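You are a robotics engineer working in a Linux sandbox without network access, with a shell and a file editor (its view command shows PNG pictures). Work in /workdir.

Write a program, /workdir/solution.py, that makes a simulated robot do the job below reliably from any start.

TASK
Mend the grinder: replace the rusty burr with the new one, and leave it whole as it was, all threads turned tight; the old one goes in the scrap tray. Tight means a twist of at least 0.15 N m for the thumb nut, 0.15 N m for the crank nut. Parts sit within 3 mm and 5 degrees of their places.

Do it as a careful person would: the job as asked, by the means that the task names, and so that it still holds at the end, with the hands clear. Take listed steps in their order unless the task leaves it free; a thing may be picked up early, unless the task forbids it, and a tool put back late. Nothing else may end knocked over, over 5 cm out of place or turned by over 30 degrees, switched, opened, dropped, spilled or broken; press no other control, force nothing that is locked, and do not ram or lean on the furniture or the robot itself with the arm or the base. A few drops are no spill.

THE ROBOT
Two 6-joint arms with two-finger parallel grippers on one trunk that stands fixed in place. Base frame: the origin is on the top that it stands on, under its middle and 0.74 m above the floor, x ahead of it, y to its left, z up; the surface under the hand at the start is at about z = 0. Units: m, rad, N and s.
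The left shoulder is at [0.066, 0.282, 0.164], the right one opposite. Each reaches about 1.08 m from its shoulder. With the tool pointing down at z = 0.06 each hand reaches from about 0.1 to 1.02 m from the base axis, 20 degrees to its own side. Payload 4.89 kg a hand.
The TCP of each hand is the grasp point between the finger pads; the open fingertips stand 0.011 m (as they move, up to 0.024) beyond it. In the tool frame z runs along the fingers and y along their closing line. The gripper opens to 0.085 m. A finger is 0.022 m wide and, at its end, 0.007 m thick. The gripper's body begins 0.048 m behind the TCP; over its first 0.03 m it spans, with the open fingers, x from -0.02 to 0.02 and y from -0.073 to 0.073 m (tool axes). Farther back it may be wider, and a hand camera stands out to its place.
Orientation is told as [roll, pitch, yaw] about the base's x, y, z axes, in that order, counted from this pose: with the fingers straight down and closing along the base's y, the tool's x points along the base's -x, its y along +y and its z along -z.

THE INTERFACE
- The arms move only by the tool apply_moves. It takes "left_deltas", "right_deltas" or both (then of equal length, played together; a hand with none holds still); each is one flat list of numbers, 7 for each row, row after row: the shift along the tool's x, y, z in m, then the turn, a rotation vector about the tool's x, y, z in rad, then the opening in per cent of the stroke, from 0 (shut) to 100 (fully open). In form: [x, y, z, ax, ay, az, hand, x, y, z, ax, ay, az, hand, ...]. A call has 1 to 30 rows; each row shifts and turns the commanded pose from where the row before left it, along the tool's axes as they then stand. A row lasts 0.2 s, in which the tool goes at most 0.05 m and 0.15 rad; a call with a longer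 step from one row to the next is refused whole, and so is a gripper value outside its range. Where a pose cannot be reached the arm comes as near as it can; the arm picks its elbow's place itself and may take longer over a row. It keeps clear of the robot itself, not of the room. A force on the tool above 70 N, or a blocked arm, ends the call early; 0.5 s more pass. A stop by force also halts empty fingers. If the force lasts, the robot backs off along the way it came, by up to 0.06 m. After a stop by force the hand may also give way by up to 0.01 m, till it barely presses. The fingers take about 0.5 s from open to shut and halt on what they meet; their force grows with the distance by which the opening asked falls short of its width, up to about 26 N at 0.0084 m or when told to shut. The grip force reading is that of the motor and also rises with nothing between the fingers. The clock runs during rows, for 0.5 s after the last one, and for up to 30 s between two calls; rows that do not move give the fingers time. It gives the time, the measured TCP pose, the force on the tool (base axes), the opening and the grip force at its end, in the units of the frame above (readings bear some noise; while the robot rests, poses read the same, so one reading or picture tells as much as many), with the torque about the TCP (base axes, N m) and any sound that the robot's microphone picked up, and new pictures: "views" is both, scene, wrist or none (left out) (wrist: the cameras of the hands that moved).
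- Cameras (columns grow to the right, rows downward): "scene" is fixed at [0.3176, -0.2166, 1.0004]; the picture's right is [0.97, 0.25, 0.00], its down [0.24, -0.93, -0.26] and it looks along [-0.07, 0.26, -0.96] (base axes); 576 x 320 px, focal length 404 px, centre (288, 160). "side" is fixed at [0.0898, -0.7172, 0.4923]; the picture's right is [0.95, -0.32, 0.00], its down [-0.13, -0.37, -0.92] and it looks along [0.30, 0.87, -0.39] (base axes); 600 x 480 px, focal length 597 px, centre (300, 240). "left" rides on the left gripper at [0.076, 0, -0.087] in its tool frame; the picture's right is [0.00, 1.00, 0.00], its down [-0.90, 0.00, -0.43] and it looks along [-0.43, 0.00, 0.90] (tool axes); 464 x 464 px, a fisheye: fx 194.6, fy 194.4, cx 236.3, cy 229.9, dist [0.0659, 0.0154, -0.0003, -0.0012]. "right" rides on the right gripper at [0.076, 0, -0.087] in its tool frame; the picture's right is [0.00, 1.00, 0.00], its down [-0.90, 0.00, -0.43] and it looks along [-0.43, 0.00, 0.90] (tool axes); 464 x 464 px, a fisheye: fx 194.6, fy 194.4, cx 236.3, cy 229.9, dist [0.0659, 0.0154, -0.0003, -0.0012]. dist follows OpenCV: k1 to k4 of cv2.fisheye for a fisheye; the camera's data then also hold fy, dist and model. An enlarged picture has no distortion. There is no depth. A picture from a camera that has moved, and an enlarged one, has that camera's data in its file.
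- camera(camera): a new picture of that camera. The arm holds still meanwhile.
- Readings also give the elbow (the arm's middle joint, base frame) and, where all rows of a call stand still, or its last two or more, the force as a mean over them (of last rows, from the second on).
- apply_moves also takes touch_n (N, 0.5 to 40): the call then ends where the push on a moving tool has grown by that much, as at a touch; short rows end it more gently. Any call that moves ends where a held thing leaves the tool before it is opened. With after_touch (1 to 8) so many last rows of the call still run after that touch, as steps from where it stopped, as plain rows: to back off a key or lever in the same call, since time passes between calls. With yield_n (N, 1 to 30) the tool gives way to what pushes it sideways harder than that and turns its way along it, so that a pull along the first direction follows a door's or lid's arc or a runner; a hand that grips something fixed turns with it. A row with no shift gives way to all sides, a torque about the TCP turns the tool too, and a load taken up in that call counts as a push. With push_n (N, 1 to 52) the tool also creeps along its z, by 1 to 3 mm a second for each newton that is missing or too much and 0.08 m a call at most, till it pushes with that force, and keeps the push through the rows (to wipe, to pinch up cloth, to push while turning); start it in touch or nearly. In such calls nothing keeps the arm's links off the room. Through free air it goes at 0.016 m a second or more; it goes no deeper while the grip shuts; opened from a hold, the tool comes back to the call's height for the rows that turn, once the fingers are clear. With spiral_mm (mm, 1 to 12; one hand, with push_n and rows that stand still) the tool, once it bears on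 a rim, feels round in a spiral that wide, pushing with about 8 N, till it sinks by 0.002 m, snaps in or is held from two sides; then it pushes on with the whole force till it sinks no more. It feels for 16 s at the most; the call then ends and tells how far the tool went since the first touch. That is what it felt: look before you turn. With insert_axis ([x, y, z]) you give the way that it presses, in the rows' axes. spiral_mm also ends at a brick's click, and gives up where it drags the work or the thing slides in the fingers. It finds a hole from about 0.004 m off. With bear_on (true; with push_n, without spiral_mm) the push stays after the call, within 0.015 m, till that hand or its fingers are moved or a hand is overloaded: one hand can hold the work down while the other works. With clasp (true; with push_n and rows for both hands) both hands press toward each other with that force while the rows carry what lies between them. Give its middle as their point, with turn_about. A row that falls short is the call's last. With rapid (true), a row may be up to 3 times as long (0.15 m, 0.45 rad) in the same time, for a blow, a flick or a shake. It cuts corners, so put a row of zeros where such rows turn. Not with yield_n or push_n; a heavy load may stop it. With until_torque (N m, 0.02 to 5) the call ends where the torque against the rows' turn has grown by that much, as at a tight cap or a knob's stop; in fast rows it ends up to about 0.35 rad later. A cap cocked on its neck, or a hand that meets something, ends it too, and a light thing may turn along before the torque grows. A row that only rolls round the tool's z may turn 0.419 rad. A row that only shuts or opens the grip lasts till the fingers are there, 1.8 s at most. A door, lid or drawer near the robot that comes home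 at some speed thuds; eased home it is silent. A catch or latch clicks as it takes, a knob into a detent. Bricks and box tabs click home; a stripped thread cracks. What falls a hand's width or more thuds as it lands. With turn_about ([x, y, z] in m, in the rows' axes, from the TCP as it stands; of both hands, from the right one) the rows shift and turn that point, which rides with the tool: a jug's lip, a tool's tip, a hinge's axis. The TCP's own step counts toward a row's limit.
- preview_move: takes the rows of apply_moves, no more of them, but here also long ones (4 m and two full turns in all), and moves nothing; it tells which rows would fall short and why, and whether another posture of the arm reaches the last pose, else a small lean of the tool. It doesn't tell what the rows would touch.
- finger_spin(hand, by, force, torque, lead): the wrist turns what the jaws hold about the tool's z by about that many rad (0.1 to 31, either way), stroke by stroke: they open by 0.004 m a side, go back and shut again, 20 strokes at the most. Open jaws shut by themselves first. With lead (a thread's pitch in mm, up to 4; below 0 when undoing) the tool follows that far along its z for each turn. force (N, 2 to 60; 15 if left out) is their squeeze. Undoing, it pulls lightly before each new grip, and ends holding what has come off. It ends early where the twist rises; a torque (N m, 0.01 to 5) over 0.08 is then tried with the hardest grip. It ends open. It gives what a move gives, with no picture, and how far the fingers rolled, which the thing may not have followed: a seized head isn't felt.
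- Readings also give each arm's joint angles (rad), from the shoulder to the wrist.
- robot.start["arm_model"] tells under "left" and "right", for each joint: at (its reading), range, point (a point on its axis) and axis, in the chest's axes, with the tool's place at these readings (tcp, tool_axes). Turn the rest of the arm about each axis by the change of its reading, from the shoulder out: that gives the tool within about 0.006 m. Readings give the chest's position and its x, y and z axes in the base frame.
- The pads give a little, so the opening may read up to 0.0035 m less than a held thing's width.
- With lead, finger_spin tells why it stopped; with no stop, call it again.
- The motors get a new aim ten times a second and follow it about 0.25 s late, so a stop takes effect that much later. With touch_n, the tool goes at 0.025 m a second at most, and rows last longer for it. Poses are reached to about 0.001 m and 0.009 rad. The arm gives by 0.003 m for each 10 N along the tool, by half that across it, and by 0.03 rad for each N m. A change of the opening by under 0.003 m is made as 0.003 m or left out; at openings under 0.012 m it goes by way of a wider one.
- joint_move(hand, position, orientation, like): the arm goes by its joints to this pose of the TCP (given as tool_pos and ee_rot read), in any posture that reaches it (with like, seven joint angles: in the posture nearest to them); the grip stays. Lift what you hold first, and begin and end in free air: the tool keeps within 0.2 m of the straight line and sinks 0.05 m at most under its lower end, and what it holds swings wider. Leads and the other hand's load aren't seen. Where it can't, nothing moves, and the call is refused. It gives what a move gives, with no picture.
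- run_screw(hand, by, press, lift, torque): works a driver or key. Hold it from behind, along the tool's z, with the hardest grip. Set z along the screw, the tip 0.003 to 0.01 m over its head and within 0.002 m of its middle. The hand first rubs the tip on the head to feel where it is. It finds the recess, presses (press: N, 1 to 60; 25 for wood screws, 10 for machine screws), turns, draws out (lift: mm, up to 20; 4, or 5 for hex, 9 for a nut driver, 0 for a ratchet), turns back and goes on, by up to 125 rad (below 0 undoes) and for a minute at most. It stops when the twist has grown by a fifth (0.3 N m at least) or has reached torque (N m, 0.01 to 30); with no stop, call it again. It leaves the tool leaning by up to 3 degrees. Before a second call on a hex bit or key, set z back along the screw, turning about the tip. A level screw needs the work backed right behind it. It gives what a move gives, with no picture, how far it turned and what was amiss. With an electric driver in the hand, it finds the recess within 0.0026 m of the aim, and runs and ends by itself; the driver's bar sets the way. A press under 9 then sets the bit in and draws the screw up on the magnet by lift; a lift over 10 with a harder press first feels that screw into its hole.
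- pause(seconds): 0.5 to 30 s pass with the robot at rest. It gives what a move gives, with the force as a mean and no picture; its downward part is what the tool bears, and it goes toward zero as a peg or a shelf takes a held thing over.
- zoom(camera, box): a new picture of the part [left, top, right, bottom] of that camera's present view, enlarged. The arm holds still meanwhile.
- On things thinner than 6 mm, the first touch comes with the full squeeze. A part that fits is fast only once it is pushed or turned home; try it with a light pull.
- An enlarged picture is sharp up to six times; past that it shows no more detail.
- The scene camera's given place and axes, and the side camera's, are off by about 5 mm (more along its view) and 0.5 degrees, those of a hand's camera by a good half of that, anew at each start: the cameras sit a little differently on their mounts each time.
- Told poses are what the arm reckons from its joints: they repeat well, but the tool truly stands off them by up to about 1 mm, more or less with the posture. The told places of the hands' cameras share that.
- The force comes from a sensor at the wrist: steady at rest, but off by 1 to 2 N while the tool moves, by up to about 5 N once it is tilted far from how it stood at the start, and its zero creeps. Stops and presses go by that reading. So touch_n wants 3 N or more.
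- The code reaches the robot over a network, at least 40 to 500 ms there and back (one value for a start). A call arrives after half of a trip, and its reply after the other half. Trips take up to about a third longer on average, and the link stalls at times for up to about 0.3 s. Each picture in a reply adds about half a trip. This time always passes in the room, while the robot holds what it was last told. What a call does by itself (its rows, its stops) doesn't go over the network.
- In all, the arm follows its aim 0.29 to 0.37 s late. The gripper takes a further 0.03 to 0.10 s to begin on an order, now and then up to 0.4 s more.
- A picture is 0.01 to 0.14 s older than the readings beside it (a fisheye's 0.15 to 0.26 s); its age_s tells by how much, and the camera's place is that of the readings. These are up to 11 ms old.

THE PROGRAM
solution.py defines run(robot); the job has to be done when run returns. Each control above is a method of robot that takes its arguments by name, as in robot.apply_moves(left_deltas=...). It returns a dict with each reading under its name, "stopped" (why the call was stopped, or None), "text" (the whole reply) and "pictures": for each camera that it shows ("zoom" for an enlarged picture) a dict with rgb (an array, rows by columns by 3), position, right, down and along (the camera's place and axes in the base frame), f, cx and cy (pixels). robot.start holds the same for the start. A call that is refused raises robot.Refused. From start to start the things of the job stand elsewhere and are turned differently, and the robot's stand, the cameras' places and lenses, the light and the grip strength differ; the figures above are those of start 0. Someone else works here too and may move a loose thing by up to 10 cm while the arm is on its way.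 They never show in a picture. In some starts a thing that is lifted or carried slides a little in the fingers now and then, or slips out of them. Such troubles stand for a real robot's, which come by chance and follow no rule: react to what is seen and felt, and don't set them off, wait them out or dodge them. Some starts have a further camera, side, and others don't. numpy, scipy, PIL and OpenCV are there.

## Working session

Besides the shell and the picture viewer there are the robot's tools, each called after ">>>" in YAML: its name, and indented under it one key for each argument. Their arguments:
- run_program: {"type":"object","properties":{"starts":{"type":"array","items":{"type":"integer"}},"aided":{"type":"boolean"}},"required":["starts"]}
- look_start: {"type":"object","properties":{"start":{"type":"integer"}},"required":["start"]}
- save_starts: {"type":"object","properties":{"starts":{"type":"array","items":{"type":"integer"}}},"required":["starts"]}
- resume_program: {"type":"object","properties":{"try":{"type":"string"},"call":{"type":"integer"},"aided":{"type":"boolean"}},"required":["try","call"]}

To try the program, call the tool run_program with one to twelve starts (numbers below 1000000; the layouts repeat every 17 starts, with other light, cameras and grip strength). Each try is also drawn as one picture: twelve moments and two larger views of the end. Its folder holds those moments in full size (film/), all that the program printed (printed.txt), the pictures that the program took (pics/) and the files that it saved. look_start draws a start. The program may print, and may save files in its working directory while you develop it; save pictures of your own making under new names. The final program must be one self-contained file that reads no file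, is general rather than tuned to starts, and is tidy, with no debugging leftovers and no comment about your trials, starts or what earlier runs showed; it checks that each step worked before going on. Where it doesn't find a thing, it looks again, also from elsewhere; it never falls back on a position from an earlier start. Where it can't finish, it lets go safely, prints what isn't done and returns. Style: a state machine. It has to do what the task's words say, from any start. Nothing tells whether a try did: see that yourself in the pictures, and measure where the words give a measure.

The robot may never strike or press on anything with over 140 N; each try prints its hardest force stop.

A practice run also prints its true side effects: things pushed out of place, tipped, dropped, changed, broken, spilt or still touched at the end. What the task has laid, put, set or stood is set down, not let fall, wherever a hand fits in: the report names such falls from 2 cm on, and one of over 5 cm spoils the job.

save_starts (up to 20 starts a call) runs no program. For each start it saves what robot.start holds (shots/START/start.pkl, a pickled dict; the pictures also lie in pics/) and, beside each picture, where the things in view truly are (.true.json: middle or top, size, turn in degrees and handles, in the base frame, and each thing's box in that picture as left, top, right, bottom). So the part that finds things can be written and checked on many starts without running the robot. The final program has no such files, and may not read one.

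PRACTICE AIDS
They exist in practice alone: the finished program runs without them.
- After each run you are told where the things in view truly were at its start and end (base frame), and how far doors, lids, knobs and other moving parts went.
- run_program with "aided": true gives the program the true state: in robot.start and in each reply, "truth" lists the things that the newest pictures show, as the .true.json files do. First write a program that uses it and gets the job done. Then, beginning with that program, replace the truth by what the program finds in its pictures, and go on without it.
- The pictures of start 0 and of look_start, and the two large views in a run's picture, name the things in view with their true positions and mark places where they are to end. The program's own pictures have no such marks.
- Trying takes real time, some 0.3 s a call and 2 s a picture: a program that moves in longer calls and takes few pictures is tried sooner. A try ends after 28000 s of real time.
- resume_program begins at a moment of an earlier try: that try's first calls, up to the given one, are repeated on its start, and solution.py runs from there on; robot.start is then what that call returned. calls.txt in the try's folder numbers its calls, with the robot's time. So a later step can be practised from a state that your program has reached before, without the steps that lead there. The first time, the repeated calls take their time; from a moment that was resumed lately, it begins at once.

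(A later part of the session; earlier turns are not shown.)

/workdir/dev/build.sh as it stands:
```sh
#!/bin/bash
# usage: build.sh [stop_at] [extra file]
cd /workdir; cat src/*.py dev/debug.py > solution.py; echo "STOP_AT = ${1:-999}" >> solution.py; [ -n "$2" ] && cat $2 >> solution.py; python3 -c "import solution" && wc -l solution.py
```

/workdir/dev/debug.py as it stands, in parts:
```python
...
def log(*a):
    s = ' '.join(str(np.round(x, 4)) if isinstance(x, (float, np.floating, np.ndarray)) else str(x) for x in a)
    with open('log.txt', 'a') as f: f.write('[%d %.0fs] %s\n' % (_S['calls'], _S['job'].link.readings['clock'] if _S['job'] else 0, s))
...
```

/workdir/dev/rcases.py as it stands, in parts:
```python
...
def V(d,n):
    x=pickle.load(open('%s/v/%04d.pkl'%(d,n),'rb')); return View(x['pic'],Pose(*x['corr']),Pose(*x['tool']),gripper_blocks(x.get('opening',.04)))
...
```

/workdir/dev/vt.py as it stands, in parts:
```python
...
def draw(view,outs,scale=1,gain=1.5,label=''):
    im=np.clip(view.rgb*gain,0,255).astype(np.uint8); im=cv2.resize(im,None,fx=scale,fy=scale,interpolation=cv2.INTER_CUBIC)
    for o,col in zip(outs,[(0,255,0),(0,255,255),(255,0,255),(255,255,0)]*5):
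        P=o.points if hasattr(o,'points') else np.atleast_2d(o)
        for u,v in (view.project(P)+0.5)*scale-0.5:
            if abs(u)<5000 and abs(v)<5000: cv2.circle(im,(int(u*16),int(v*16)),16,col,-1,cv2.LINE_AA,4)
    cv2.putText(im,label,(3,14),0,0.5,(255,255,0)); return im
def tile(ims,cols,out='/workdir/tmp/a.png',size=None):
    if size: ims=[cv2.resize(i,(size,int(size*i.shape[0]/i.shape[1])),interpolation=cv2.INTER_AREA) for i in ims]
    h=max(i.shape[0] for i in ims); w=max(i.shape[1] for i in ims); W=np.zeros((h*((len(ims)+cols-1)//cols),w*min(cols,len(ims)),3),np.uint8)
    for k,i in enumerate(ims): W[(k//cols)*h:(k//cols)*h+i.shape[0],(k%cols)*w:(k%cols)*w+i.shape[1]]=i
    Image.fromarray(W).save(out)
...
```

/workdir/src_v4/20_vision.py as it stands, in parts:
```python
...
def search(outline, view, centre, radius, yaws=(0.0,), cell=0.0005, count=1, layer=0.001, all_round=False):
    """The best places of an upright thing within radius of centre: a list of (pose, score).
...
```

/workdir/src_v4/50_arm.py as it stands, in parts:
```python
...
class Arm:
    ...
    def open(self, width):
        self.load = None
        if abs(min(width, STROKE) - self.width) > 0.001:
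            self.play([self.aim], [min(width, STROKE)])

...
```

```bash
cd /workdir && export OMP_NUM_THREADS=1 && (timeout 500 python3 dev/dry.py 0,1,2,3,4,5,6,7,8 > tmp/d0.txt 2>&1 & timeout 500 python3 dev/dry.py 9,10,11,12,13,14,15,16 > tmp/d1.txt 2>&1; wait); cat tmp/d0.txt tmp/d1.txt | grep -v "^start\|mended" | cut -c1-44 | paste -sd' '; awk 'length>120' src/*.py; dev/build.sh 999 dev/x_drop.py
```

```text
  calls 946 rows 4103 troubles 0 8s [('l', '   calls 941 rows 3994 troubles 0 9s [('l', '   calls 936 rows 3939 troubles 0 8s [('l', '   calls 947 rows 4166 troubles 0 9s [('l', '   calls 941 rows 4029 troubles 0 9s [('l', '   calls 943 rows 4064 troubles 0 9s [('l', '   calls 940 rows 3974 troubles 0 8s [('l', '   calls 946 rows 4098 troubles 0 8s [('l', '   calls 1465 rows 4211 troubles 0 9s [('l',    calls 948 rows 4170 troubles 0 12s [('l',    calls 944 rows 4060 troubles 0 8s [('l', '   calls 935 rows 3944 troubles 0 8s [('l', '   calls 944 rows 4042 troubles 0 8s [('l', '   calls 934 rows 3903 troubles 0 8s [('l', '   calls 943 rows 4039 troubles 0 8s [('l', '   calls 944 rows 4052 troubles 0 8s [('l', '   calls 942 rows 4025 troubles 0 8s [('l', '
2555 solution.py
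```

>>> run_program:
  starts: [28,36,37,38,42,48,49,50]
  aided: true

```text
start 28: the program ran to its end; ended at 3001 s after 1725 calls; force stops 0; side effects: grinder burr old was dropped, not set down; picture: runs/037_start28/film.png
truly, at the start (base frame, m): grinder box middle [0.199, 0.055, 0.053], turned -155.0 degrees; grounds box middle [0.189, 0.078, 0.035], turned -155.0 degrees; grinder spindle middle [0.199, 0.055, 0.137], turned 160.0 degrees; burr middle [0.212, 0.3, 0.025], turned -43.0 degrees; grinder hopper middle [0.199, 0.055, 0.133], turned -110.0 degrees; grinder crank middle [0.159, 0.07, 0.207], turned 160.0 degrees; thumb nut middle [0.227, 0.132, 0.101], turned -155.0 degrees; thumb nut middle [0.172, -0.022, 0.101], turned -155.0 degrees; crank nut middle [0.199, 0.055, 0.205], turned 160.0 degrees; rusty burr middle [0.199, 0.055, 0.107], turned 160.0 degrees; grinder scrap top [0.243, -0.175, 0.004], turned -52.0 degrees; grinder leaflet middle [0.538, 0.061, 0.133], turned -82.0 degrees
truly, at the end (base frame, m): grinder box middle [0.198, 0.057, 0.053], turned -155.0 degrees; grinder spindle middle [0.198, 0.056, 0.137], turned 159.0 degrees; burr middle [0.198, 0.057, 0.107], turned -112.0 degrees; grinder hopper middle [0.198, 0.056, 0.133], turned -110.0 degrees; grinder crank middle [0.158, 0.071, 0.207], turned 160.0 degrees; thumb nut middle [0.226, 0.134, 0.101], turned 149.0 degrees; thumb nut middle [0.17, -0.021, 0.101], turned 103.0 degrees; crank nut middle [0.197, 0.056, 0.205], turned -86.0 degrees; rusty burr middle [0.243, -0.174, 0.019], turned 0.0 degrees; grinder scrap top [0.243, -0.175, 0.004], turned -52.0 degrees
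truly, parts that move: brown mailer left lid wing turns from 90 (shut) to 0 (open) degrees: 0 at the start, 0 to 0 on the way, 0 at the end; brown mailer lid turns from 90 (shut) to 0 (open) degrees: -0 at the start, -0 to -0 on the way, -0 at the end
The grinder is mended.
END calls 1725 troubles 4

start 36: the program ran to its end; ended at 3283 s after 1862 calls; force stops 0; side effects: none; picture: runs/037_start36/film.png
truly, at the start (base frame, m): grinder box middle [0.39, 0.055, 0.053], turned -143.0 degrees; grounds box middle [0.375, 0.075, 0.035], turned -143.0 degrees; grinder spindle middle [0.389, 0.055, 0.137], turned 172.0 degrees; burr middle [0.287, 0.335, 0.022], turned 2.0 degrees; grinder hopper middle [0.39, 0.055, 0.133], turned -98.0 degrees; grinder crank middle [0.347, 0.061, 0.207], turned 172.0 degrees; thumb nut middle [0.401, 0.137, 0.101], turned -143.0 degrees; thumb nut middle [0.379, -0.026, 0.101], turned -143.0 degrees; crank nut middle [0.389, 0.056, 0.205], turned 172.0 degrees; rusty burr middle [0.39, 0.055, 0.107], turned 172.0 degrees; grinder scrap top [0.372, -0.158, 0.004], turned -89.0 degrees; grinder leaflet middle [0.636, 0.08, 0.133], turned -87.0 degrees; spares board middle [0.363, 0.333, 0.013], turned -70.0 degrees
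truly, at the end (base frame, m): grinder box middle [0.387, 0.057, 0.053], turned -143.0 degrees; grinder spindle middle [0.387, 0.057, 0.137], turned 171.0 degrees; burr middle [0.387, 0.056, 0.107], turned 81.0 degrees; grinder hopper middle [0.387, 0.056, 0.133], turned -97.0 degrees; grinder crank middle [0.345, 0.062, 0.207], turned 172.0 degrees; thumb nut middle [0.397, 0.138, 0.101], turned -144.0 degrees; thumb nut middle [0.376, -0.025, 0.101], turned 161.0 degrees; crank nut middle [0.387, 0.056, 0.204], turned -86.0 degrees; rusty burr middle [0.372, -0.158, 0.019], turned -67.0 degrees; grinder scrap top [0.372, -0.158, 0.004], turned -89.0 degrees; spares board middle [0.363, 0.333, 0.013], turned -70.0 degrees
truly, parts that move: brown mailer right lid wing turns from 90 (shut) to 0 (open) degrees: 0 at the start, 0 to 0 on the way, 0 at the end; brown mailer lid turns from 90 (shut) to 0 (open) degrees: -0 at the start, -0 to -0 on the way, -0 at the end; brown mailer left lid wing turns from 90 (shut) to 0 (open) degrees: 0 at the start, 0 to 0 on the way, 0 at the end
The grinder is mended.
END calls 1862 troubles 4

start 37: the program ran to its end; ended at 3107 s after 1799 calls; force stops 0; side effects: none; picture: runs/037_start37/film.png
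truly, at the start (base frame, m): grinder box middle [0.254, -0.021, 0.053], turned -62.0 degrees; grounds box middle [0.232, -0.033, 0.035], turned -62.0 degrees; grinder spindle middle [0.254, -0.021, 0.137], turned -107.0 degrees; burr middle [0.351, 0.301, 0.025], turned -140.0 degrees; grinder hopper middle [0.254, -0.021, 0.133], turned -17.0 degrees; grinder crank middle [0.242, -0.062, 0.207], turned -107.0 degrees; thumb nut middle [0.175, 0.002, 0.101], turned -62.0 degrees; thumb nut middle [0.333, -0.044, 0.101], turned -62.0 degrees; crank nut middle [0.254, -0.022, 0.205], turned -107.0 degrees; rusty burr middle [0.254, -0.021, 0.107], turned -107.0 degrees; grinder scrap top [0.374, -0.305, 0.004], turned -104.0 degrees
truly, at the end (base frame, m): grinder box middle [0.253, -0.022, 0.053], turned -61.0 degrees; grounds box middle [0.231, -0.033, 0.035], turned -61.0 degrees; grinder spindle middle [0.253, -0.022, 0.137], turned -107.0 degrees; burr middle [0.253, -0.022, 0.107], turned 162.0 degrees; grinder hopper middle [0.253, -0.022, 0.133], turned -16.0 degrees; grinder crank middle [0.241, -0.063, 0.207], turned -107.0 degrees; thumb nut middle [0.174, 0.001, 0.101], turned 76.0 degrees; thumb nut middle [0.332, -0.044, 0.101], turned 172.0 degrees; crank nut middle [0.253, -0.023, 0.205], turned 35.0 degrees; rusty burr middle [0.375, -0.305, 0.019], turned 45.0 degrees; grinder scrap top [0.374, -0.305, 0.004], turned -104.0 degrees; scrap tray middle [0.374, -0.305, 0.013], turned -104.0 degrees; spares board middle [0.329, 0.227, 0.013], turned -66.0 degrees
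The grinder is mended.
END calls 1799 troubles 4

start 38: the program ran to its end; ended at 3519 s after 1606 calls; force stops 0; side effects: none; picture: runs/037_start38/film.png
truly, at the start (base frame, m): grinder box middle [0.176, 0.062, 0.053], turned -93.0 degrees; grounds box middle [0.152, 0.063, 0.035], turned -93.0 degrees; grinder spindle middle [0.176, 0.062, 0.137], turned -138.0 degrees; burr middle [0.238, 0.278, 0.021], turned -86.0 degrees; grinder hopper middle [0.176, 0.062, 0.133], turned -48.0 degrees; grinder crank middle [0.145, 0.033, 0.207], turned -138.0 degrees; thumb nut middle [0.122, 0.123, 0.101], turned -93.0 degrees; thumb nut middle [0.231, 0.001, 0.101], turned -93.0 degrees; crank nut middle [0.176, 0.061, 0.205], turned -138.0 degrees; rusty burr middle [0.176, 0.062, 0.107], turned -138.0 degrees; grinder scrap top [0.305, -0.27, 0.004], turned -113.0 degrees; grinder leaflet middle [0.556, 0.034, 0.133], turned -101.0 degrees
truly, at the end (base frame, m): grinder box middle [0.174, 0.062, 0.053], turned -93.0 degrees; grounds box middle [0.149, 0.064, 0.035], turned -94.0 degrees; grinder spindle middle [0.174, 0.062, 0.137], turned -141.0 degrees; burr middle [0.174, 0.062, 0.107], turned -142.0 degrees; grinder hopper middle [0.174, 0.063, 0.133], turned -49.0 degrees; grinder crank middle [0.142, 0.033, 0.207], turned -137.0 degrees; thumb nut middle [0.12, 0.123, 0.101], turned -8.0 degrees; thumb nut middle [0.229, 0.001, 0.101], turned -110.0 degrees; crank nut middle [0.173, 0.062, 0.205], turned -81.0 degrees; rusty burr middle [0.305, -0.27, 0.019], turned 23.0 degrees; grinder scrap top [0.305, -0.27, 0.004], turned -113.0 degrees; scrap tray middle [0.305, -0.27, 0.013], turned -113.0 degrees; spares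 board middle [0.309, 0.258, 0.013], turned -112.0 degrees
The grinder is mended.
END calls 1606 troubles 3

start 42: the program ran to its end; ended at 4552 s after 1983 calls; force stops 0; side effects: none; picture: runs/037_start42/film.png
truly, at the start (base frame, m): grinder box middle [0.211, 0.058, 0.053], turned -22.0 degrees; grounds box middle [0.202, 0.035, 0.035], turned -22.0 degrees; grinder spindle middle [0.211, 0.058, 0.137], turned -67.0 degrees; burr middle [0.199, 0.29, 0.022], turned 173.0 degrees; grinder hopper middle [0.211, 0.058, 0.133], turned 23.0 degrees; grinder crank middle [0.228, 0.019, 0.207], turned -67.0 degrees; thumb nut middle [0.136, 0.027, 0.101], turned -22.0 degrees; thumb nut middle [0.287, 0.09, 0.101], turned -22.0 degrees; crank nut middle [0.212, 0.058, 0.205], turned -67.0 degrees; rusty burr middle [0.211, 0.058, 0.107], turned -67.0 degrees; grinder scrap top [0.264, -0.161, 0.004], turned -122.0 degrees; grinder leaflet middle [0.555, 0.003, 0.133], turned -101.0 degrees
truly, at the end (base frame, m): grinder box middle [0.21, 0.058, 0.053], turned -22.0 degrees; grounds box middle [0.2, 0.036, 0.035], turned -22.0 degrees; grinder spindle middle [0.21, 0.058, 0.137], turned -66.0 degrees; burr middle [0.1, 0.223, 0.015], turned -155.0 degrees; grinder hopper middle [0.382, 0.371, 0.045], turned -142.0 degrees; grinder crank middle [0.351, -0.024, 0.02], turned -95.0 degrees; thumb nut middle [0.396, 0.224, 0.007], turned 77.0 degrees; thumb nut middle [0.375, 0.1, 0.007], turned 144.0 degrees; crank nut middle [0.326, 0.174, 0.007], turned -6.0 degrees; rusty burr middle [0.209, 0.058, 0.107], turned -66.0 degrees; grinder scrap top [0.264, -0.161, 0.004], turned -122.0 degrees; spares board middle [0.242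, 0.365, 0.013], turned -75.0 degrees
truly, parts that move: brown mailer right inner wall turns from 90 (shut) to 0 (open) degrees: 0 at the start, 0 to 0 on the way, 0 at the end; brown mailer left outer wall turns from 90 (shut) to 0 (open) degrees: 0 at the start, 0 to 0 on the way, 0 at the end; brown mailer left inner wall turns from 90 (shut) to 0 (open) degrees: 0 at the start, 0 to 0 on the way, 0 at the end; brown mailer lid turns from 90 (shut) to 0 (open) degrees: -0 at the start, -0 to -0 on the way, -0 at the end; brown mailer right lid wing turns from 90 (shut) to 0 (open) degrees: 0 at the start, 0 to 0 on the way, 0 at the end; brown mailer left lid wing turns from 90 (shut) to 0 (open) degrees: 0 at the start, 0 to 0 on the way, 0 at the end
Not done: the rusty burr is not in the scrap tray; the new b
END calls 1983 troubles 13

start 48: the program ran to its end; ended at 3906 s after 1428 calls; force stops 0; side effects: none; picture: runs/037_start48/film.png
truly, at the start (base frame, m): grinder box middle [0.195, 0.008, 0.053], turned -87.0 degrees; grounds box middle [0.17, 0.006, 0.035], turned -87.0 degrees; grinder spindle middle [0.195, 0.008, 0.137], turned -132.0 degrees; burr middle [0.408, 0.289, 0.021], turned 18.0 degrees; grinder hopper middle [0.195, 0.008, 0.133], turned -42.0 degrees; grinder crank middle [0.166, -0.024, 0.207], turned -132.0 degrees; thumb nut middle [0.134, 0.063, 0.101], turned -87.0 degrees; thumb nut middle [0.256, -0.047, 0.101], turned -87.0 degrees; crank nut middle [0.194, 0.007, 0.205], turned -132.0 degrees; rusty burr middle [0.195, 0.008, 0.107], turned -132.0 degrees; grinder scrap top [0.372, -0.228, 0.004], turned -98.0 degrees
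truly, at the end (base frame, m): grinder box middle [0.195, 0.007, 0.053], turned -87.0 degrees; grounds box middle [0.17, 0.006, 0.035], turned -87.0 degrees; grinder spindle middle [0.195, 0.007, 0.137], turned -64.0 degrees; burr middle [0.389, 0.446, 0.016], turned 62.0 degrees; grinder hopper middle [0.125, 0.175, 0.045], turned 18.0 degrees; grinder crank middle [0.349, 0.002, 0.02], turned -113.0 degrees; thumb nut middle [0.194, 0.121, 0.007], turned 19.0 degrees; thumb nut middle [0.35, -0.099, 0.007], turned 33.0 degrees; crank nut middle [0.276, 0.15, 0.007], turned -15.0 degrees; rusty burr middle [0.372, -0.228, 0.019], turned 22.0 degrees; grinder scrap top [0.372, -0.228, 0.004], turned -98.0 degrees; scrap tray middle [0.372, -0.228, 0.013], turned -98.0 degrees; spares board middle [0.333, 0.282, 0.013], turned -101.0 degrees
truly, parts that move: brown mailer left inner wall turns from 90 (shut) to 0 (open) degrees: 0 at the start, 0 to 0 on the way, 0 at the end
Not done: the new burr is not fitted; the hopper is not fitt
END calls 1428 troubles 12

start 49: the program ran to its end; ended at 3669 s after 1696 calls; force stops 0; side effects: grinder burr was dropped, not set down; grinder hopper was dropped, not set down; grinder crank was dropped, not set down; picture: runs/037_start49/film.png
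truly, at the start (base frame, m): grinder box middle [0.349, 0.108, 0.053], turned -73.0 degrees; grounds box middle [0.326, 0.101, 0.035], turned -73.0 degrees; grinder spindle middle [0.349, 0.108, 0.137], turned -118.0 degrees; burr middle [0.309, 0.359, 0.025], turned 137.0 degrees; grinder hopper middle [0.349, 0.108, 0.133], turned -28.0 degrees; grinder crank middle [0.329, 0.07, 0.207], turned -118.0 degrees; thumb nut middle [0.277, 0.146, 0.101], turned -73.0 degrees; thumb nut middle [0.422, 0.07, 0.101], turned -73.0 degrees; crank nut middle [0.349, 0.107, 0.205], turned -118.0 degrees; rusty burr middle [0.349, 0.108, 0.107], turned -118.0 degrees; grinder scrap top [0.371, -0.191, 0.004], turned -58.0 degrees; grinder leaflet middle [0.662, 0.032, 0.133], turned -71.0 degrees; scrap tray middle [0.371, -0.191, 0.013], turned -58.0 degrees
truly, at the end (base frame, m): grinder box middle [0.347, 0.108, 0.053], turned -73.0 degrees; grounds box middle [0.323, 0.101, 0.035], turned -73.0 degrees; grinder spindle middle [0.347, 0.108, 0.137], turned -119.0 degrees; grinder hopper middle [0.347, 0.108, 0.133], turned -28.0 degrees; grinder crank middle [0.326, 0.071, 0.207], turned -119.0 degrees; thumb nut middle [0.275, 0.147, 0.101], turned 9.0 degrees; thumb nut middle [0.419, 0.069, 0.101], turned 179.0 degrees; crank nut middle [0.347, 0.108, 0.204], turned 77.0 degrees; rusty burr middle [0.372, -0.191, 0.019], turned -45.0 degrees; grinder scrap top [0.371, -0.191, 0.004], turned -58.0 degrees; spares board middle [0.342, 0.404, 0.013], turned -95.0 degrees; scrap tray middle [0.371, -0.191, 0.013], turned -58.0 degrees
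truly, parts that move: brown mailer left inner wall turns from 90 (shut) to 0 (open) degrees: 0 at the start, 0 to 0 on the way, 0 at the end; brown mailer right outer wall turns from 90 (shut) to 0 (open) degrees: 0 at the start, 0 to 0 on the way, 0 at the end; brown mailer left outer wall turns from 90 (shut) to 0 (open) degrees: 0 at the start, 0 to 0 on the way, 0 at the end; brown mailer right inner wall turns from 90 (shut) to 0 (open) degrees: 0 at the start, 0 to 0 on the way, 0 at the end
The grinder is mended.
END calls 1696 troubles 4

start 50: the program ran to its end; ended at 3444 s after 1786 calls; force stops 0; side effects: none; picture: runs/037_start50/film.png
truly, at the start (base frame, m): grinder box middle [0.37, 0.125, 0.053], turned -76.0 degrees; grounds box middle [0.346, 0.119, 0.035], turned -76.0 degrees; grinder spindle middle [0.37, 0.124, 0.137], turned -121.0 degrees; burr middle [0.355, 0.403, 0.025], turned -124.0 degrees; grinder hopper middle [0.37, 0.125, 0.133], turned -31.0 degrees; grinder crank middle [0.348, 0.088, 0.207], turned -121.0 degrees; thumb nut middle [0.3, 0.167, 0.101], turned -76.0 degrees; thumb nut middle [0.441, 0.083, 0.101], turned -76.0 degrees; crank nut middle [0.37, 0.124, 0.205], turned -121.0 degrees; rusty burr middle [0.37, 0.125, 0.107], turned -121.0 degrees; grinder scrap top [0.343, -0.148, 0.004], turned -127.0 degrees; scrap tray middle [0.343, -0.148, 0.013], turned -127.0 degrees
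truly, at the end (base frame, m): grinder box middle [0.368, 0.124, 0.053], turned -76.0 degrees; grounds box middle [0.343, 0.118, 0.035], turned -77.0 degrees; grinder spindle middle [0.368, 0.124, 0.137], turned -120.0 degrees; burr middle [0.368, 0.124, 0.107], turned -120.0 degrees; grinder hopper middle [0.368, 0.124, 0.133], turned -31.0 degrees; grinder crank middle [0.347, 0.087, 0.207], turned -120.0 degrees; thumb nut middle [0.297, 0.166, 0.101], turned -160.0 degrees; thumb nut middle [0.438, 0.082, 0.101], turned 166.0 degrees; crank nut middle [0.368, 0.124, 0.204], turned -11.0 degrees; rusty burr middle [0.344, -0.148, 0.019], turned 0.0 degrees; grinder scrap top [0.343, -0.148, 0.004], turned -127.0 degrees; spares board middle [0.37, 0.439, 0.013], turned -90.0 degrees
truly, parts that move: brown mailer left outer wall turns from 90 (shut) to 0 (open) degrees: 0 at the start, 0 to 0 on the way, 0 at the end; brown mailer right inner wall turns from 90 (shut) to 0 (open) degrees: 0 at the start, 0 to 0 on the way, 0 at the end; brown mailer right outer wall turns from 90 (shut) to 0 (open) degrees: 0 at the start, 0 to 0 on the way, 0 at the end
The grinder is mended.
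END calls 1786 troubles 5
```

```bash
cd /workdir; for s in 42 48; do echo "--- $s"; grep -E "=====|PRINT|DROP|resolve new burr" runs/037_start$s/log.txt | grep -v "RECOVER" | cut -c1-150 | sed 's/ \+/ /g' | awk 'NR<=62' ; done
```

```text
--- 42
[0 0s] ===== 0 SURVEY 
[14 30s] ===== 1 CALIBRATE 
[64 116s] ===== 2 FIND_NEW_BURR 
[76 154s] resolve new burr m=0.73 [198.1 289.7 21.1] yaw -7.0 tilt 28.4 | T [0.199, 0.29, 0.022] 173.0 28
[76 154s] ===== 3 UNDO_CRANK_NUT crank nut
[131 289s] PRINT UNDO_CRANK_NUT: the crank nut is not in the left fingers
[139 307s] ===== 5 SEARCH crank nut
[145 314s] ===== 6 UNDO_CRANK_NUT crank nut
[192 398s] ===== 7 LIFT_OFF crank
[231 456s] ===== 8 UNDO_THUMB_NUT first thumb nut
[321 634s] DROP first thumb nut [0.2867 0.0897 0.1815]
[324 639s] PRINT UNDO_THUMB_NUT: the first thumb nut is not in the left fingers
[330 649s] ===== 10 SEARCH first thumb nut
[336 659s] ===== 11 UNDO_THUMB_NUT first thumb nut
[391 741s] ===== 12 UNDO_THUMB_NUT second thumb nut
[779 1328s] ===== 13 LIFT_OFF hopper
[802 1365s] DROP hopper [0.2885 0.1282 0.35 ]
[805 1370s] PRINT LIFT_OFF: the hopper is not in the left fingers
[811 1380s] ===== 15 SEARCH hopper
[917 1675s] PRINT SEARCH: the hopper is nowhere to be seen
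[923 1689s] ===== 17 SEARCH hopper
[1029 1990s] PRINT SEARCH: the hopper is nowhere to be seen
[1034 2004s] ===== 19 SEARCH hopper
[1140 2303s] PRINT SEARCH: the hopper is nowhere to be seen
[1145 2316s] ===== 21 SEARCH hopper
[1251 2615s] PRINT SEARCH: the hopper is nowhere to be seen
[1256 2629s] ===== 23 SEARCH hopper
[1369 2946s] ===== 24 STAND_UP hopper
[1369 2946s] ===== 25 MAKE_ROOM hopper
[1406 3019s] ===== 26 SEARCH hopper
[1412 3028s] ===== 27 SEARCH new burr
[1419 3059s] resolve new burr m=0.71 [ 99.3 222.5 14.9] yaw 25.1 tilt 0.3 | T [0.1, 0.223, 0.015] -155.0 0
[1419 3059s] ===== 28 STAND_UP hopper
[1419 3059s] ===== 29 MAKE_ROOM hopper
[1448 3104s] DROP second thumb nut [0.3992 0.2002 0.0372]
[1451 3108s] PRINT MAKE_ROOM: the second thumb nut is not in the left fingers
[1456 3117s] ===== 31 SEARCH second thumb nut
[1471 3144s] ===== 32 STAND_UP hopper
[1471 3144s] ===== 33 MAKE_ROOM hopper
[1477 3164s] ===== 34 SEARCH hopper
[1573 3431s] PRINT SEARCH: the hopper is nowhere to be seen
[1578 3444s] ===== 36 SEARCH hopper
[1675 3721s] PRINT SEARCH: the hopper is nowhere to be seen
[1680 3734s] ===== 38 SEARCH hopper
[1777 4009s] PRINT SEARCH: the hopper is nowhere to be seen
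[1782 4021s] ===== 40 SEARCH hopper
[1878 4282s] PRINT SEARCH: the hopper is nowhere to be seen
[1883 4294s] ===== 42 SEARCH hopper
[1979 4542s] PRINT SEARCH: the hopper is nowhere to be seen
[1979 4542s] ===== 43 GIVE_UP hopper
[1983 4552s] PRINT Not done: the rusty burr is not in the scrap tray; the new burr is not fitted; the hopper is not fitted; the first thumb nut is not
--- 48
[0 0s] ===== 0 SURVEY 
[14 30s] ===== 1 CALIBRATE 
[64 118s] ===== 2 FIND_NEW_BURR 
[76 154s] resolve new burr m=0.75 [408. 289.1 21.8] yaw 103.4 tilt 26.1 | T [0.408, 0.289, 0.021] 18.0 26
[76 154s] ===== 3 UNDO_CRANK_NUT crank nut
[176 365s] ===== 4 LIFT_OFF crank
[216 424s] ===== 5 UNDO_THUMB_NUT first thumb nut
[310 604s] DROP first thumb nut [0.152 0.0932 0.1815]
[313 609s] PRINT UNDO_THUMB_NUT: the first thumb nut is not in the left fingers
[319 619s] ===== 7 SEARCH first thumb nut
[334 648s] ===== 8 UNDO_THUMB_NUT second thumb nut
[445 858s] ===== 9 LIFT_OFF hopper
[488 929s] ===== 10 SCRAP_OLD_BURR rusty burr
[517 978s] PRINT SCRAP_OLD_BURR: the rusty burr is not in the right fingers
[524 994s] ===== 12 SEARCH rusty burr
[539 1035s] ===== 13 SCRAP_OLD_BURR rusty burr
[572 1100s] ===== 14 PUT_ON new burr
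[585 1125s] resolve new burr m=0.74 [407.9 288.9 21.1] yaw 103.5 tilt 26.3 d=[-0.1 -0.1 -0.2] | T [0.408, 0.289, 0.021] 18.0 26
[600 1154s] DROP new burr [0.3981 0.2585 0.2837]
[603 1159s] PRINT PUT_ON: the new burr is not in the left fingers
[609 1170s] ===== 16 SEARCH new burr
[618 1204s] resolve new burr m=0.43 [328.5 199.8 17.6] yaw 88.2 tilt 101.6 | T [0.389, 0.446, 0.016] 62.0 106
[624 1221s] resolve new burr m=0.31 [304.2 208.9 14.2] yaw -9.6 tilt 2.6 | T [0.389, 0.446, 0.016] 62.0 106
[642 1323s] resolve new burr m=0.32 [326.3 202.7 12.5] yaw -14.6 tilt 107.4 | T [0.389, 0.446, 0.016] 62.0 106
[648 1339s] resolve new burr m=0.35 [369.9 34. 15.4] yaw -27.9 tilt 106.5 | T [0.389, 0.446, 0.016] 62.0 106
[654 1355s] resolve new burr m=0.35 [368. 29.5 15.9] yaw 53.9 tilt 105.3 | T [0.389, 0.446, 0.016] 62.0 106
[660 1372s] resolve new burr m=0.36 [210.2 201.7 18.3] yaw 19.0 tilt 168.1 | T [0.389, 0.446, 0.016] 62.0 106
[666 1389s] resolve new burr m=0.46 [369.7 31.9 31. ] yaw 62.4 tilt 101.3 | T [0.389, 0.446, 0.016] 62.0 106
[666 1389s] ===== 17 STAND_UP new burr
[681 1417s] PRINT STAND_UP: the new burr is not in the left fingers
[687 1428s] ===== 19 SEARCH new burr
[693 1437s] resolve new burr m=0.31 [370.1 31.1 19.4] yaw -29.5 tilt 106.6 | T [0.389, 0.446, 0.016] 62.0 106
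[702 1468s] resolve new burr m=0.42 [357.6 30. 38. ] yaw -24.9 tilt 132.9 | T [0.389, 0.446, 0.016] 62.0 106
[708 1484s] resolve new burr m=0.36 [332.7 -22.2 15.7] yaw 93.3 tilt 0.8 | T [0.389, 0.446, 0.016] 62.0 106
[726 1578s] resolve new burr m=0.49 [198.4 7.6 148.8] yaw -71.0 tilt 28.2 | T [0.389, 0.446, 0.016] 62.0 106
[732 1596s] resolve new burr m=0.40 [320.9 205.8 15.8] yaw -13.1 tilt 106.3 | T [0.389, 0.446, 0.016] 62.0 106
[738 1613s] resolve new burr m=0.47 [151.7 160.1 32.2] yaw 6.3 tilt 135.9 | T [0.389, 0.446, 0.016] 62.0 106
[744 1628s] resolve new burr m=0.43 [207.7 197.5 13. ] yaw 17.5 tilt 176.0 | T [0.389, 0.446, 0.016] 62.0 106
[750 1645s] resolve new burr m=0.37 [342.5 -31.5 64.1] yaw -116.3 tilt 45.6 | T [0.389, 0.446, 0.016] 62.0 106
[784 1814s] resolve new burr m=0.32 [333.8 204.4 14.8] yaw 74.8 tilt 124.4 | T [0.389, 0.446, 0.016] 62.0 106
[791 1835s] resolve new burr m=0.53 [ 340.8 -176.7 15.4] yaw -7.3 tilt 105.1 | T [0.389, 0.446, 0.016] 62.0 106
[797 1849s] resolve new burr m=0.45 [ 328.2 -268.9 16.6] yaw 172.5 tilt 102.4 | T [0.389, 0.446, 0.016] 62.0 106
[804 1870s] resolve new burr m=0.39 [299.7 368.2 27. ] yaw -88.3 tilt 91.8 | T [0.389, 0.446, 0.016] 62.0 106
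[811 1894s] resolve new burr m=0.14 [ 548.1 -265.1 14.6] yaw 22.1 tilt 106.7 | T [0.389, 0.446, 0.016] 62.0 106
[811 1894s] ===== 20 STAND_UP new burr
[811 1894s] ===== 21 MAKE_ROOM new burr
[848 1956s] ===== 22 SEARCH new burr
[855 1971s] resolve new burr m=0.45 [ 324.7 -271.2 19.8] yaw 80.8 tilt 6.0 d=[ -6.5 -17.9 21.9] | T [0.389, 0.446, 0.016] 62.0 106
[864 1999s] resolve new burr m=0.56 [ 342.1 -177.3 19.9] yaw -62.4 tilt 105.1 d=[ 9.7 62.7 3.2] | T [0.389, 0.446, 0.016] 62.0 106
[870 2015s] resolve new burr m=0.52 [ 329.1 -268.7 19.7] yaw 73.8 tilt 105.1 d=[ 13.1 -17.7 3. ] | T [0.389, 0.446, 0.016] 62.0 106
[888 2084s] resolve new burr m=0.48 [ 325. -268.5 25.4] yaw 119.3 tilt 66.3 d=[-10.3 -26.8 18.6] | T [0.389, 0.446, 0.016] 62.0 106
[894 2100s] resolve new burr m=0.54 [ 347.4 -272.2 20.1] yaw 101.6 tilt 108.8 d=[19.5 -3.8 2.5] | T [0.389, 0.446, 0.016] 62.0 106
[900 2116s] resolve new burr m=0.60 [ 328.5 -270.1 26. ] yaw 0.3 tilt 62.8 d=[-14.8 -14.1 20.1] | T [0.389, 0.446, 0.016] 62.0 106
[906 2135s] resolve new burr m=0.55 [ 401.9 -278.5 20.2] yaw -97.4 tilt 103.9 d=[ 57.3 -23. 3.8] | T [0.389, 0.446, 0.016] 62.0 106
[941 2310s] resolve new burr m=0.40 [192.1 7.2 107.8] yaw -112.9 tilt 152.7 d=[-144.8 263. 81.7] | T [0.389, 0.446, 0.016] 62.0 106
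[947 2326s] resolve new burr m=0.36 [333. -26.7 67.4] yaw 144.2 tilt 41.5 d=[ 11.4 232.9 65.9] | T [0.389, 0.446, 0.016] 62.0 106
[953 2342s] resolve new burr m=0.48 [348.5 -15.1 20.2] yaw -35.8 tilt 45.9 d=[ 10.5 231.9 17.8] | T [0.389, 0.446, 0.016] 62.0 106
[953 2342s] ===== 23 SEARCH second thumb nut
[960 2364s] ===== 24 STAND_UP new burr
[960 2364s] ===== 25 MAKE_ROOM new burr
[960 2364s] PRINT MAKE_ROOM: there is no way to take up the new burr
[966 2390s] ===== 27 SEARCH new burr
```

```bash
cd /workdir && grep -E "suspects \[ ?0.4 +0.(44|28)" runs/037_start42/log.txt | head -4| cut -c1-150;  grep -E "resolve hopper" runs/037_start42/log.txt | head -12 | cut -c1-150; echo; grep -E "suspects \[ ?0.4 +0.44" runs/037_start48/log.txt | cut -c1-150;  grep -E "suspects" runs/037_start48/log.txt | head -20 | cut -c1-140
cat > tmp/s.py <<'E'
exec(open('/workdir/dev/rcases.py').read().split("if __name__")[0])
import re
ims=[]
for s,pat in ((42,r'suspects \[ ?0.4 +0.(44|28)'),(48,r'suspects \[ ?0.4 +0.44')):
    d=f'/workdir/runs/037_start{s}'
    for n in [int(l[1:].split()[0]) for l in open(d+'/log.txt') if re.search(pat,l)][:2]: ims.append(draw(V(d,n),[],1,1.3,f'{s}.{n}'))
for f in ('0666','0791'): ims.append(np.array(Image.open(f'/workdir/runs/037_start48/v/{f}_new_burr.jpg')))
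tile(ims,3,size=440)
E
python3 tmp/s.py
```

```text
[835 1450s] suspects [0.4  0.28] []
[867 1542s] suspects [0.4  0.44] []
[947 1761s] suspects [0.4  0.28] []
[979 1855s] suspects [0.4  0.44] []
[817 1387s] resolve hopper m=0.33 [222.3  40.7 126.4] yaw 163.5 tilt 77.2  | T [0.345, 0.399, 0.045] -129.0 150
[929 1696s] resolve hopper m=0.28 [196.7  46.8 135.8] yaw -172.1 tilt 150.3  | T [0.345, 0.399, 0.045] -129.0 150
[1040 2011s] resolve hopper m=0.42 [195.7  48.9 162.4] yaw 163.8 tilt 101.2  | T [0.345, 0.399, 0.045] -129.0 150
[1151 2323s] resolve hopper m=0.42 [197.5  48.  169.1] yaw 163.9 tilt 99.7  | T [0.345, 0.399, 0.045] -129.0 150
[1262 2636s] resolve hopper m=0.43 [198.1  48.8 171.6] yaw 164.5 tilt 100.1  | T [0.345, 0.399, 0.045] -129.0 150
[1369 2946s] resolve hopper m=0.78 [345.1 398.8  44.6] yaw -129.3 tilt 150.1  | T [0.345, 0.399, 0.045] -129.0 150
[1412 3028s] resolve hopper m=0.74 [344.5 398.3  44.7] yaw -129.2 tilt 150.2 d=[-0.6 -0.4 -0.2] | T [0.345, 0.399, 0.045] -129.0 150
[1483 3172s] resolve hopper m=0.38 [354.8 403.3  50.2] yaw -146.5 tilt 100.9  | T [0.382, 0.371, 0.045] -142.0 150
[1584 3453s] resolve hopper m=0.31 [353.3 391.8  49.5] yaw -145.3 tilt 158.9  | T [0.382, 0.371, 0.045] -142.0 150
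[1686 3743s] resolve hopper m=0.33 [356.4 401.8  48.1] yaw -143.8 tilt 107.6  | T [0.382, 0.371, 0.045] -142.0 150
[1788 4030s] resolve hopper m=0.34 [356.  390.9  50.8] yaw -143.8 tilt 125.7  | T [0.382, 0.371, 0.045] -142.0 150
[1889 4303s] resolve hopper m=0.29 [353.1 395.6  44.2] yaw -142.9 tilt 152.8  | T [0.382, 0.371, 0.045] -142.0 150

[70 126s] suspects [0.334  0.2828] ['[0.409 0.29  0.02 ] 0.79', '[0.409 0.29  0.02 ] 0.72', '[0.409 0.29  0.021] 0.61']
[328 634s] suspects [0.1525 0.0931] ['[0.198 0.119 0.009] 0.71', '[0.128 0.071 0.1  ] 0.60', '[0.196 0.119 0.007] 0.60']
[533 1012s] suspects [0.194  0.0071] ['[0.196 0.006 0.108] 0.50', '[0.197 0.007 0.108] 0.46', '[ 0.217 -0.003  0.103] 0.44']
[612 1176s] suspects [0.3899 0.2679] ['[0.329 0.207 0.015] 0.50', '[0.301 0.214 0.025] 0.44']
[627 1234s] suspects [0.4  0.28] ['[0.333 0.208 0.025] 0.49']
[630 1258s] suspects [0.4  0.12] ['[0.363 0.042 0.025] 0.48', '[0.364 0.039 0.031] 0.48', '[0.362 0.032 0.026] 0.46']
[633 1281s] suspects [0.24 0.28] ['[0.209 0.209 0.032] 0.45', '[0.212 0.207 0.021] 0.42', '[0.205 0.208 0.022] 0.42']
[636 1305s] suspects [0.56 0.28] []
[696 1450s] suspects [0.3786 0.0222] ['[0.355 0.027 0.015] 0.48', '[ 0.342 -0.019  0.015] 0.46', '[0.286 0.046 0.016] 0.44']
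[711 1495s] suspects [ 0.4  -0.04] ['[ 0.35  -0.025  0.021] 0.48', '[ 0.344 -0.023  0.015] 0.42']
[714 1509s] suspects [0.4  0.12] ['[0.363 0.042 0.031] 0.47', '[0.362 0.034 0.025] 0.47', '[0.372 0.037 0.015] 0.46']
[717 1531s] suspects [ 0.24 -0.04] ['[0.201 0.001 0.105] 0.52', '[ 0.206 -0.005  0.104] 0.47']
[720 1552s] suspects [0.24 0.12] ['[0.323 0.201 0.016] 0.48', '[0.161 0.15  0.016] 0.48', '[0.207 0.192 0.021] 0.48']
[753 1659s] suspects [ 0.56 -0.04] ['[ 0.573 -0.101  0.021] 0.43']
[756 1672s] suspects [0.56 0.12] []
[760 1691s] suspects [ 0.4 -0.2] ['[ 0.416 -0.187  0.015] 0.43', '[ 0.337 -0.176  0.022] 0.43', '[ 0.403 -0.283  0.015] 0.42']
[764 1708s] suspects [0.4  0.28] ['[0.333 0.208 0.025] 0.52', '[0.33  0.207 0.015] 0.50']
[768 1732s] suspects [ 0.24 -0.2 ] ['[ 0.336 -0.177  0.021] 0.47', '[ 0.332 -0.272  0.016] 0.47', '[ 0.336 -0.174  0.022] 0.44']
[771 1746s] suspects [ 0.56 -0.2 ] ['[ 0.554 -0.261  0.015] 0.44']
[775 1766s] suspects [0.24 0.28] ['[0.29  0.365 0.026] 0.46', '[0.292 0.367 0.015] 0.44']
```

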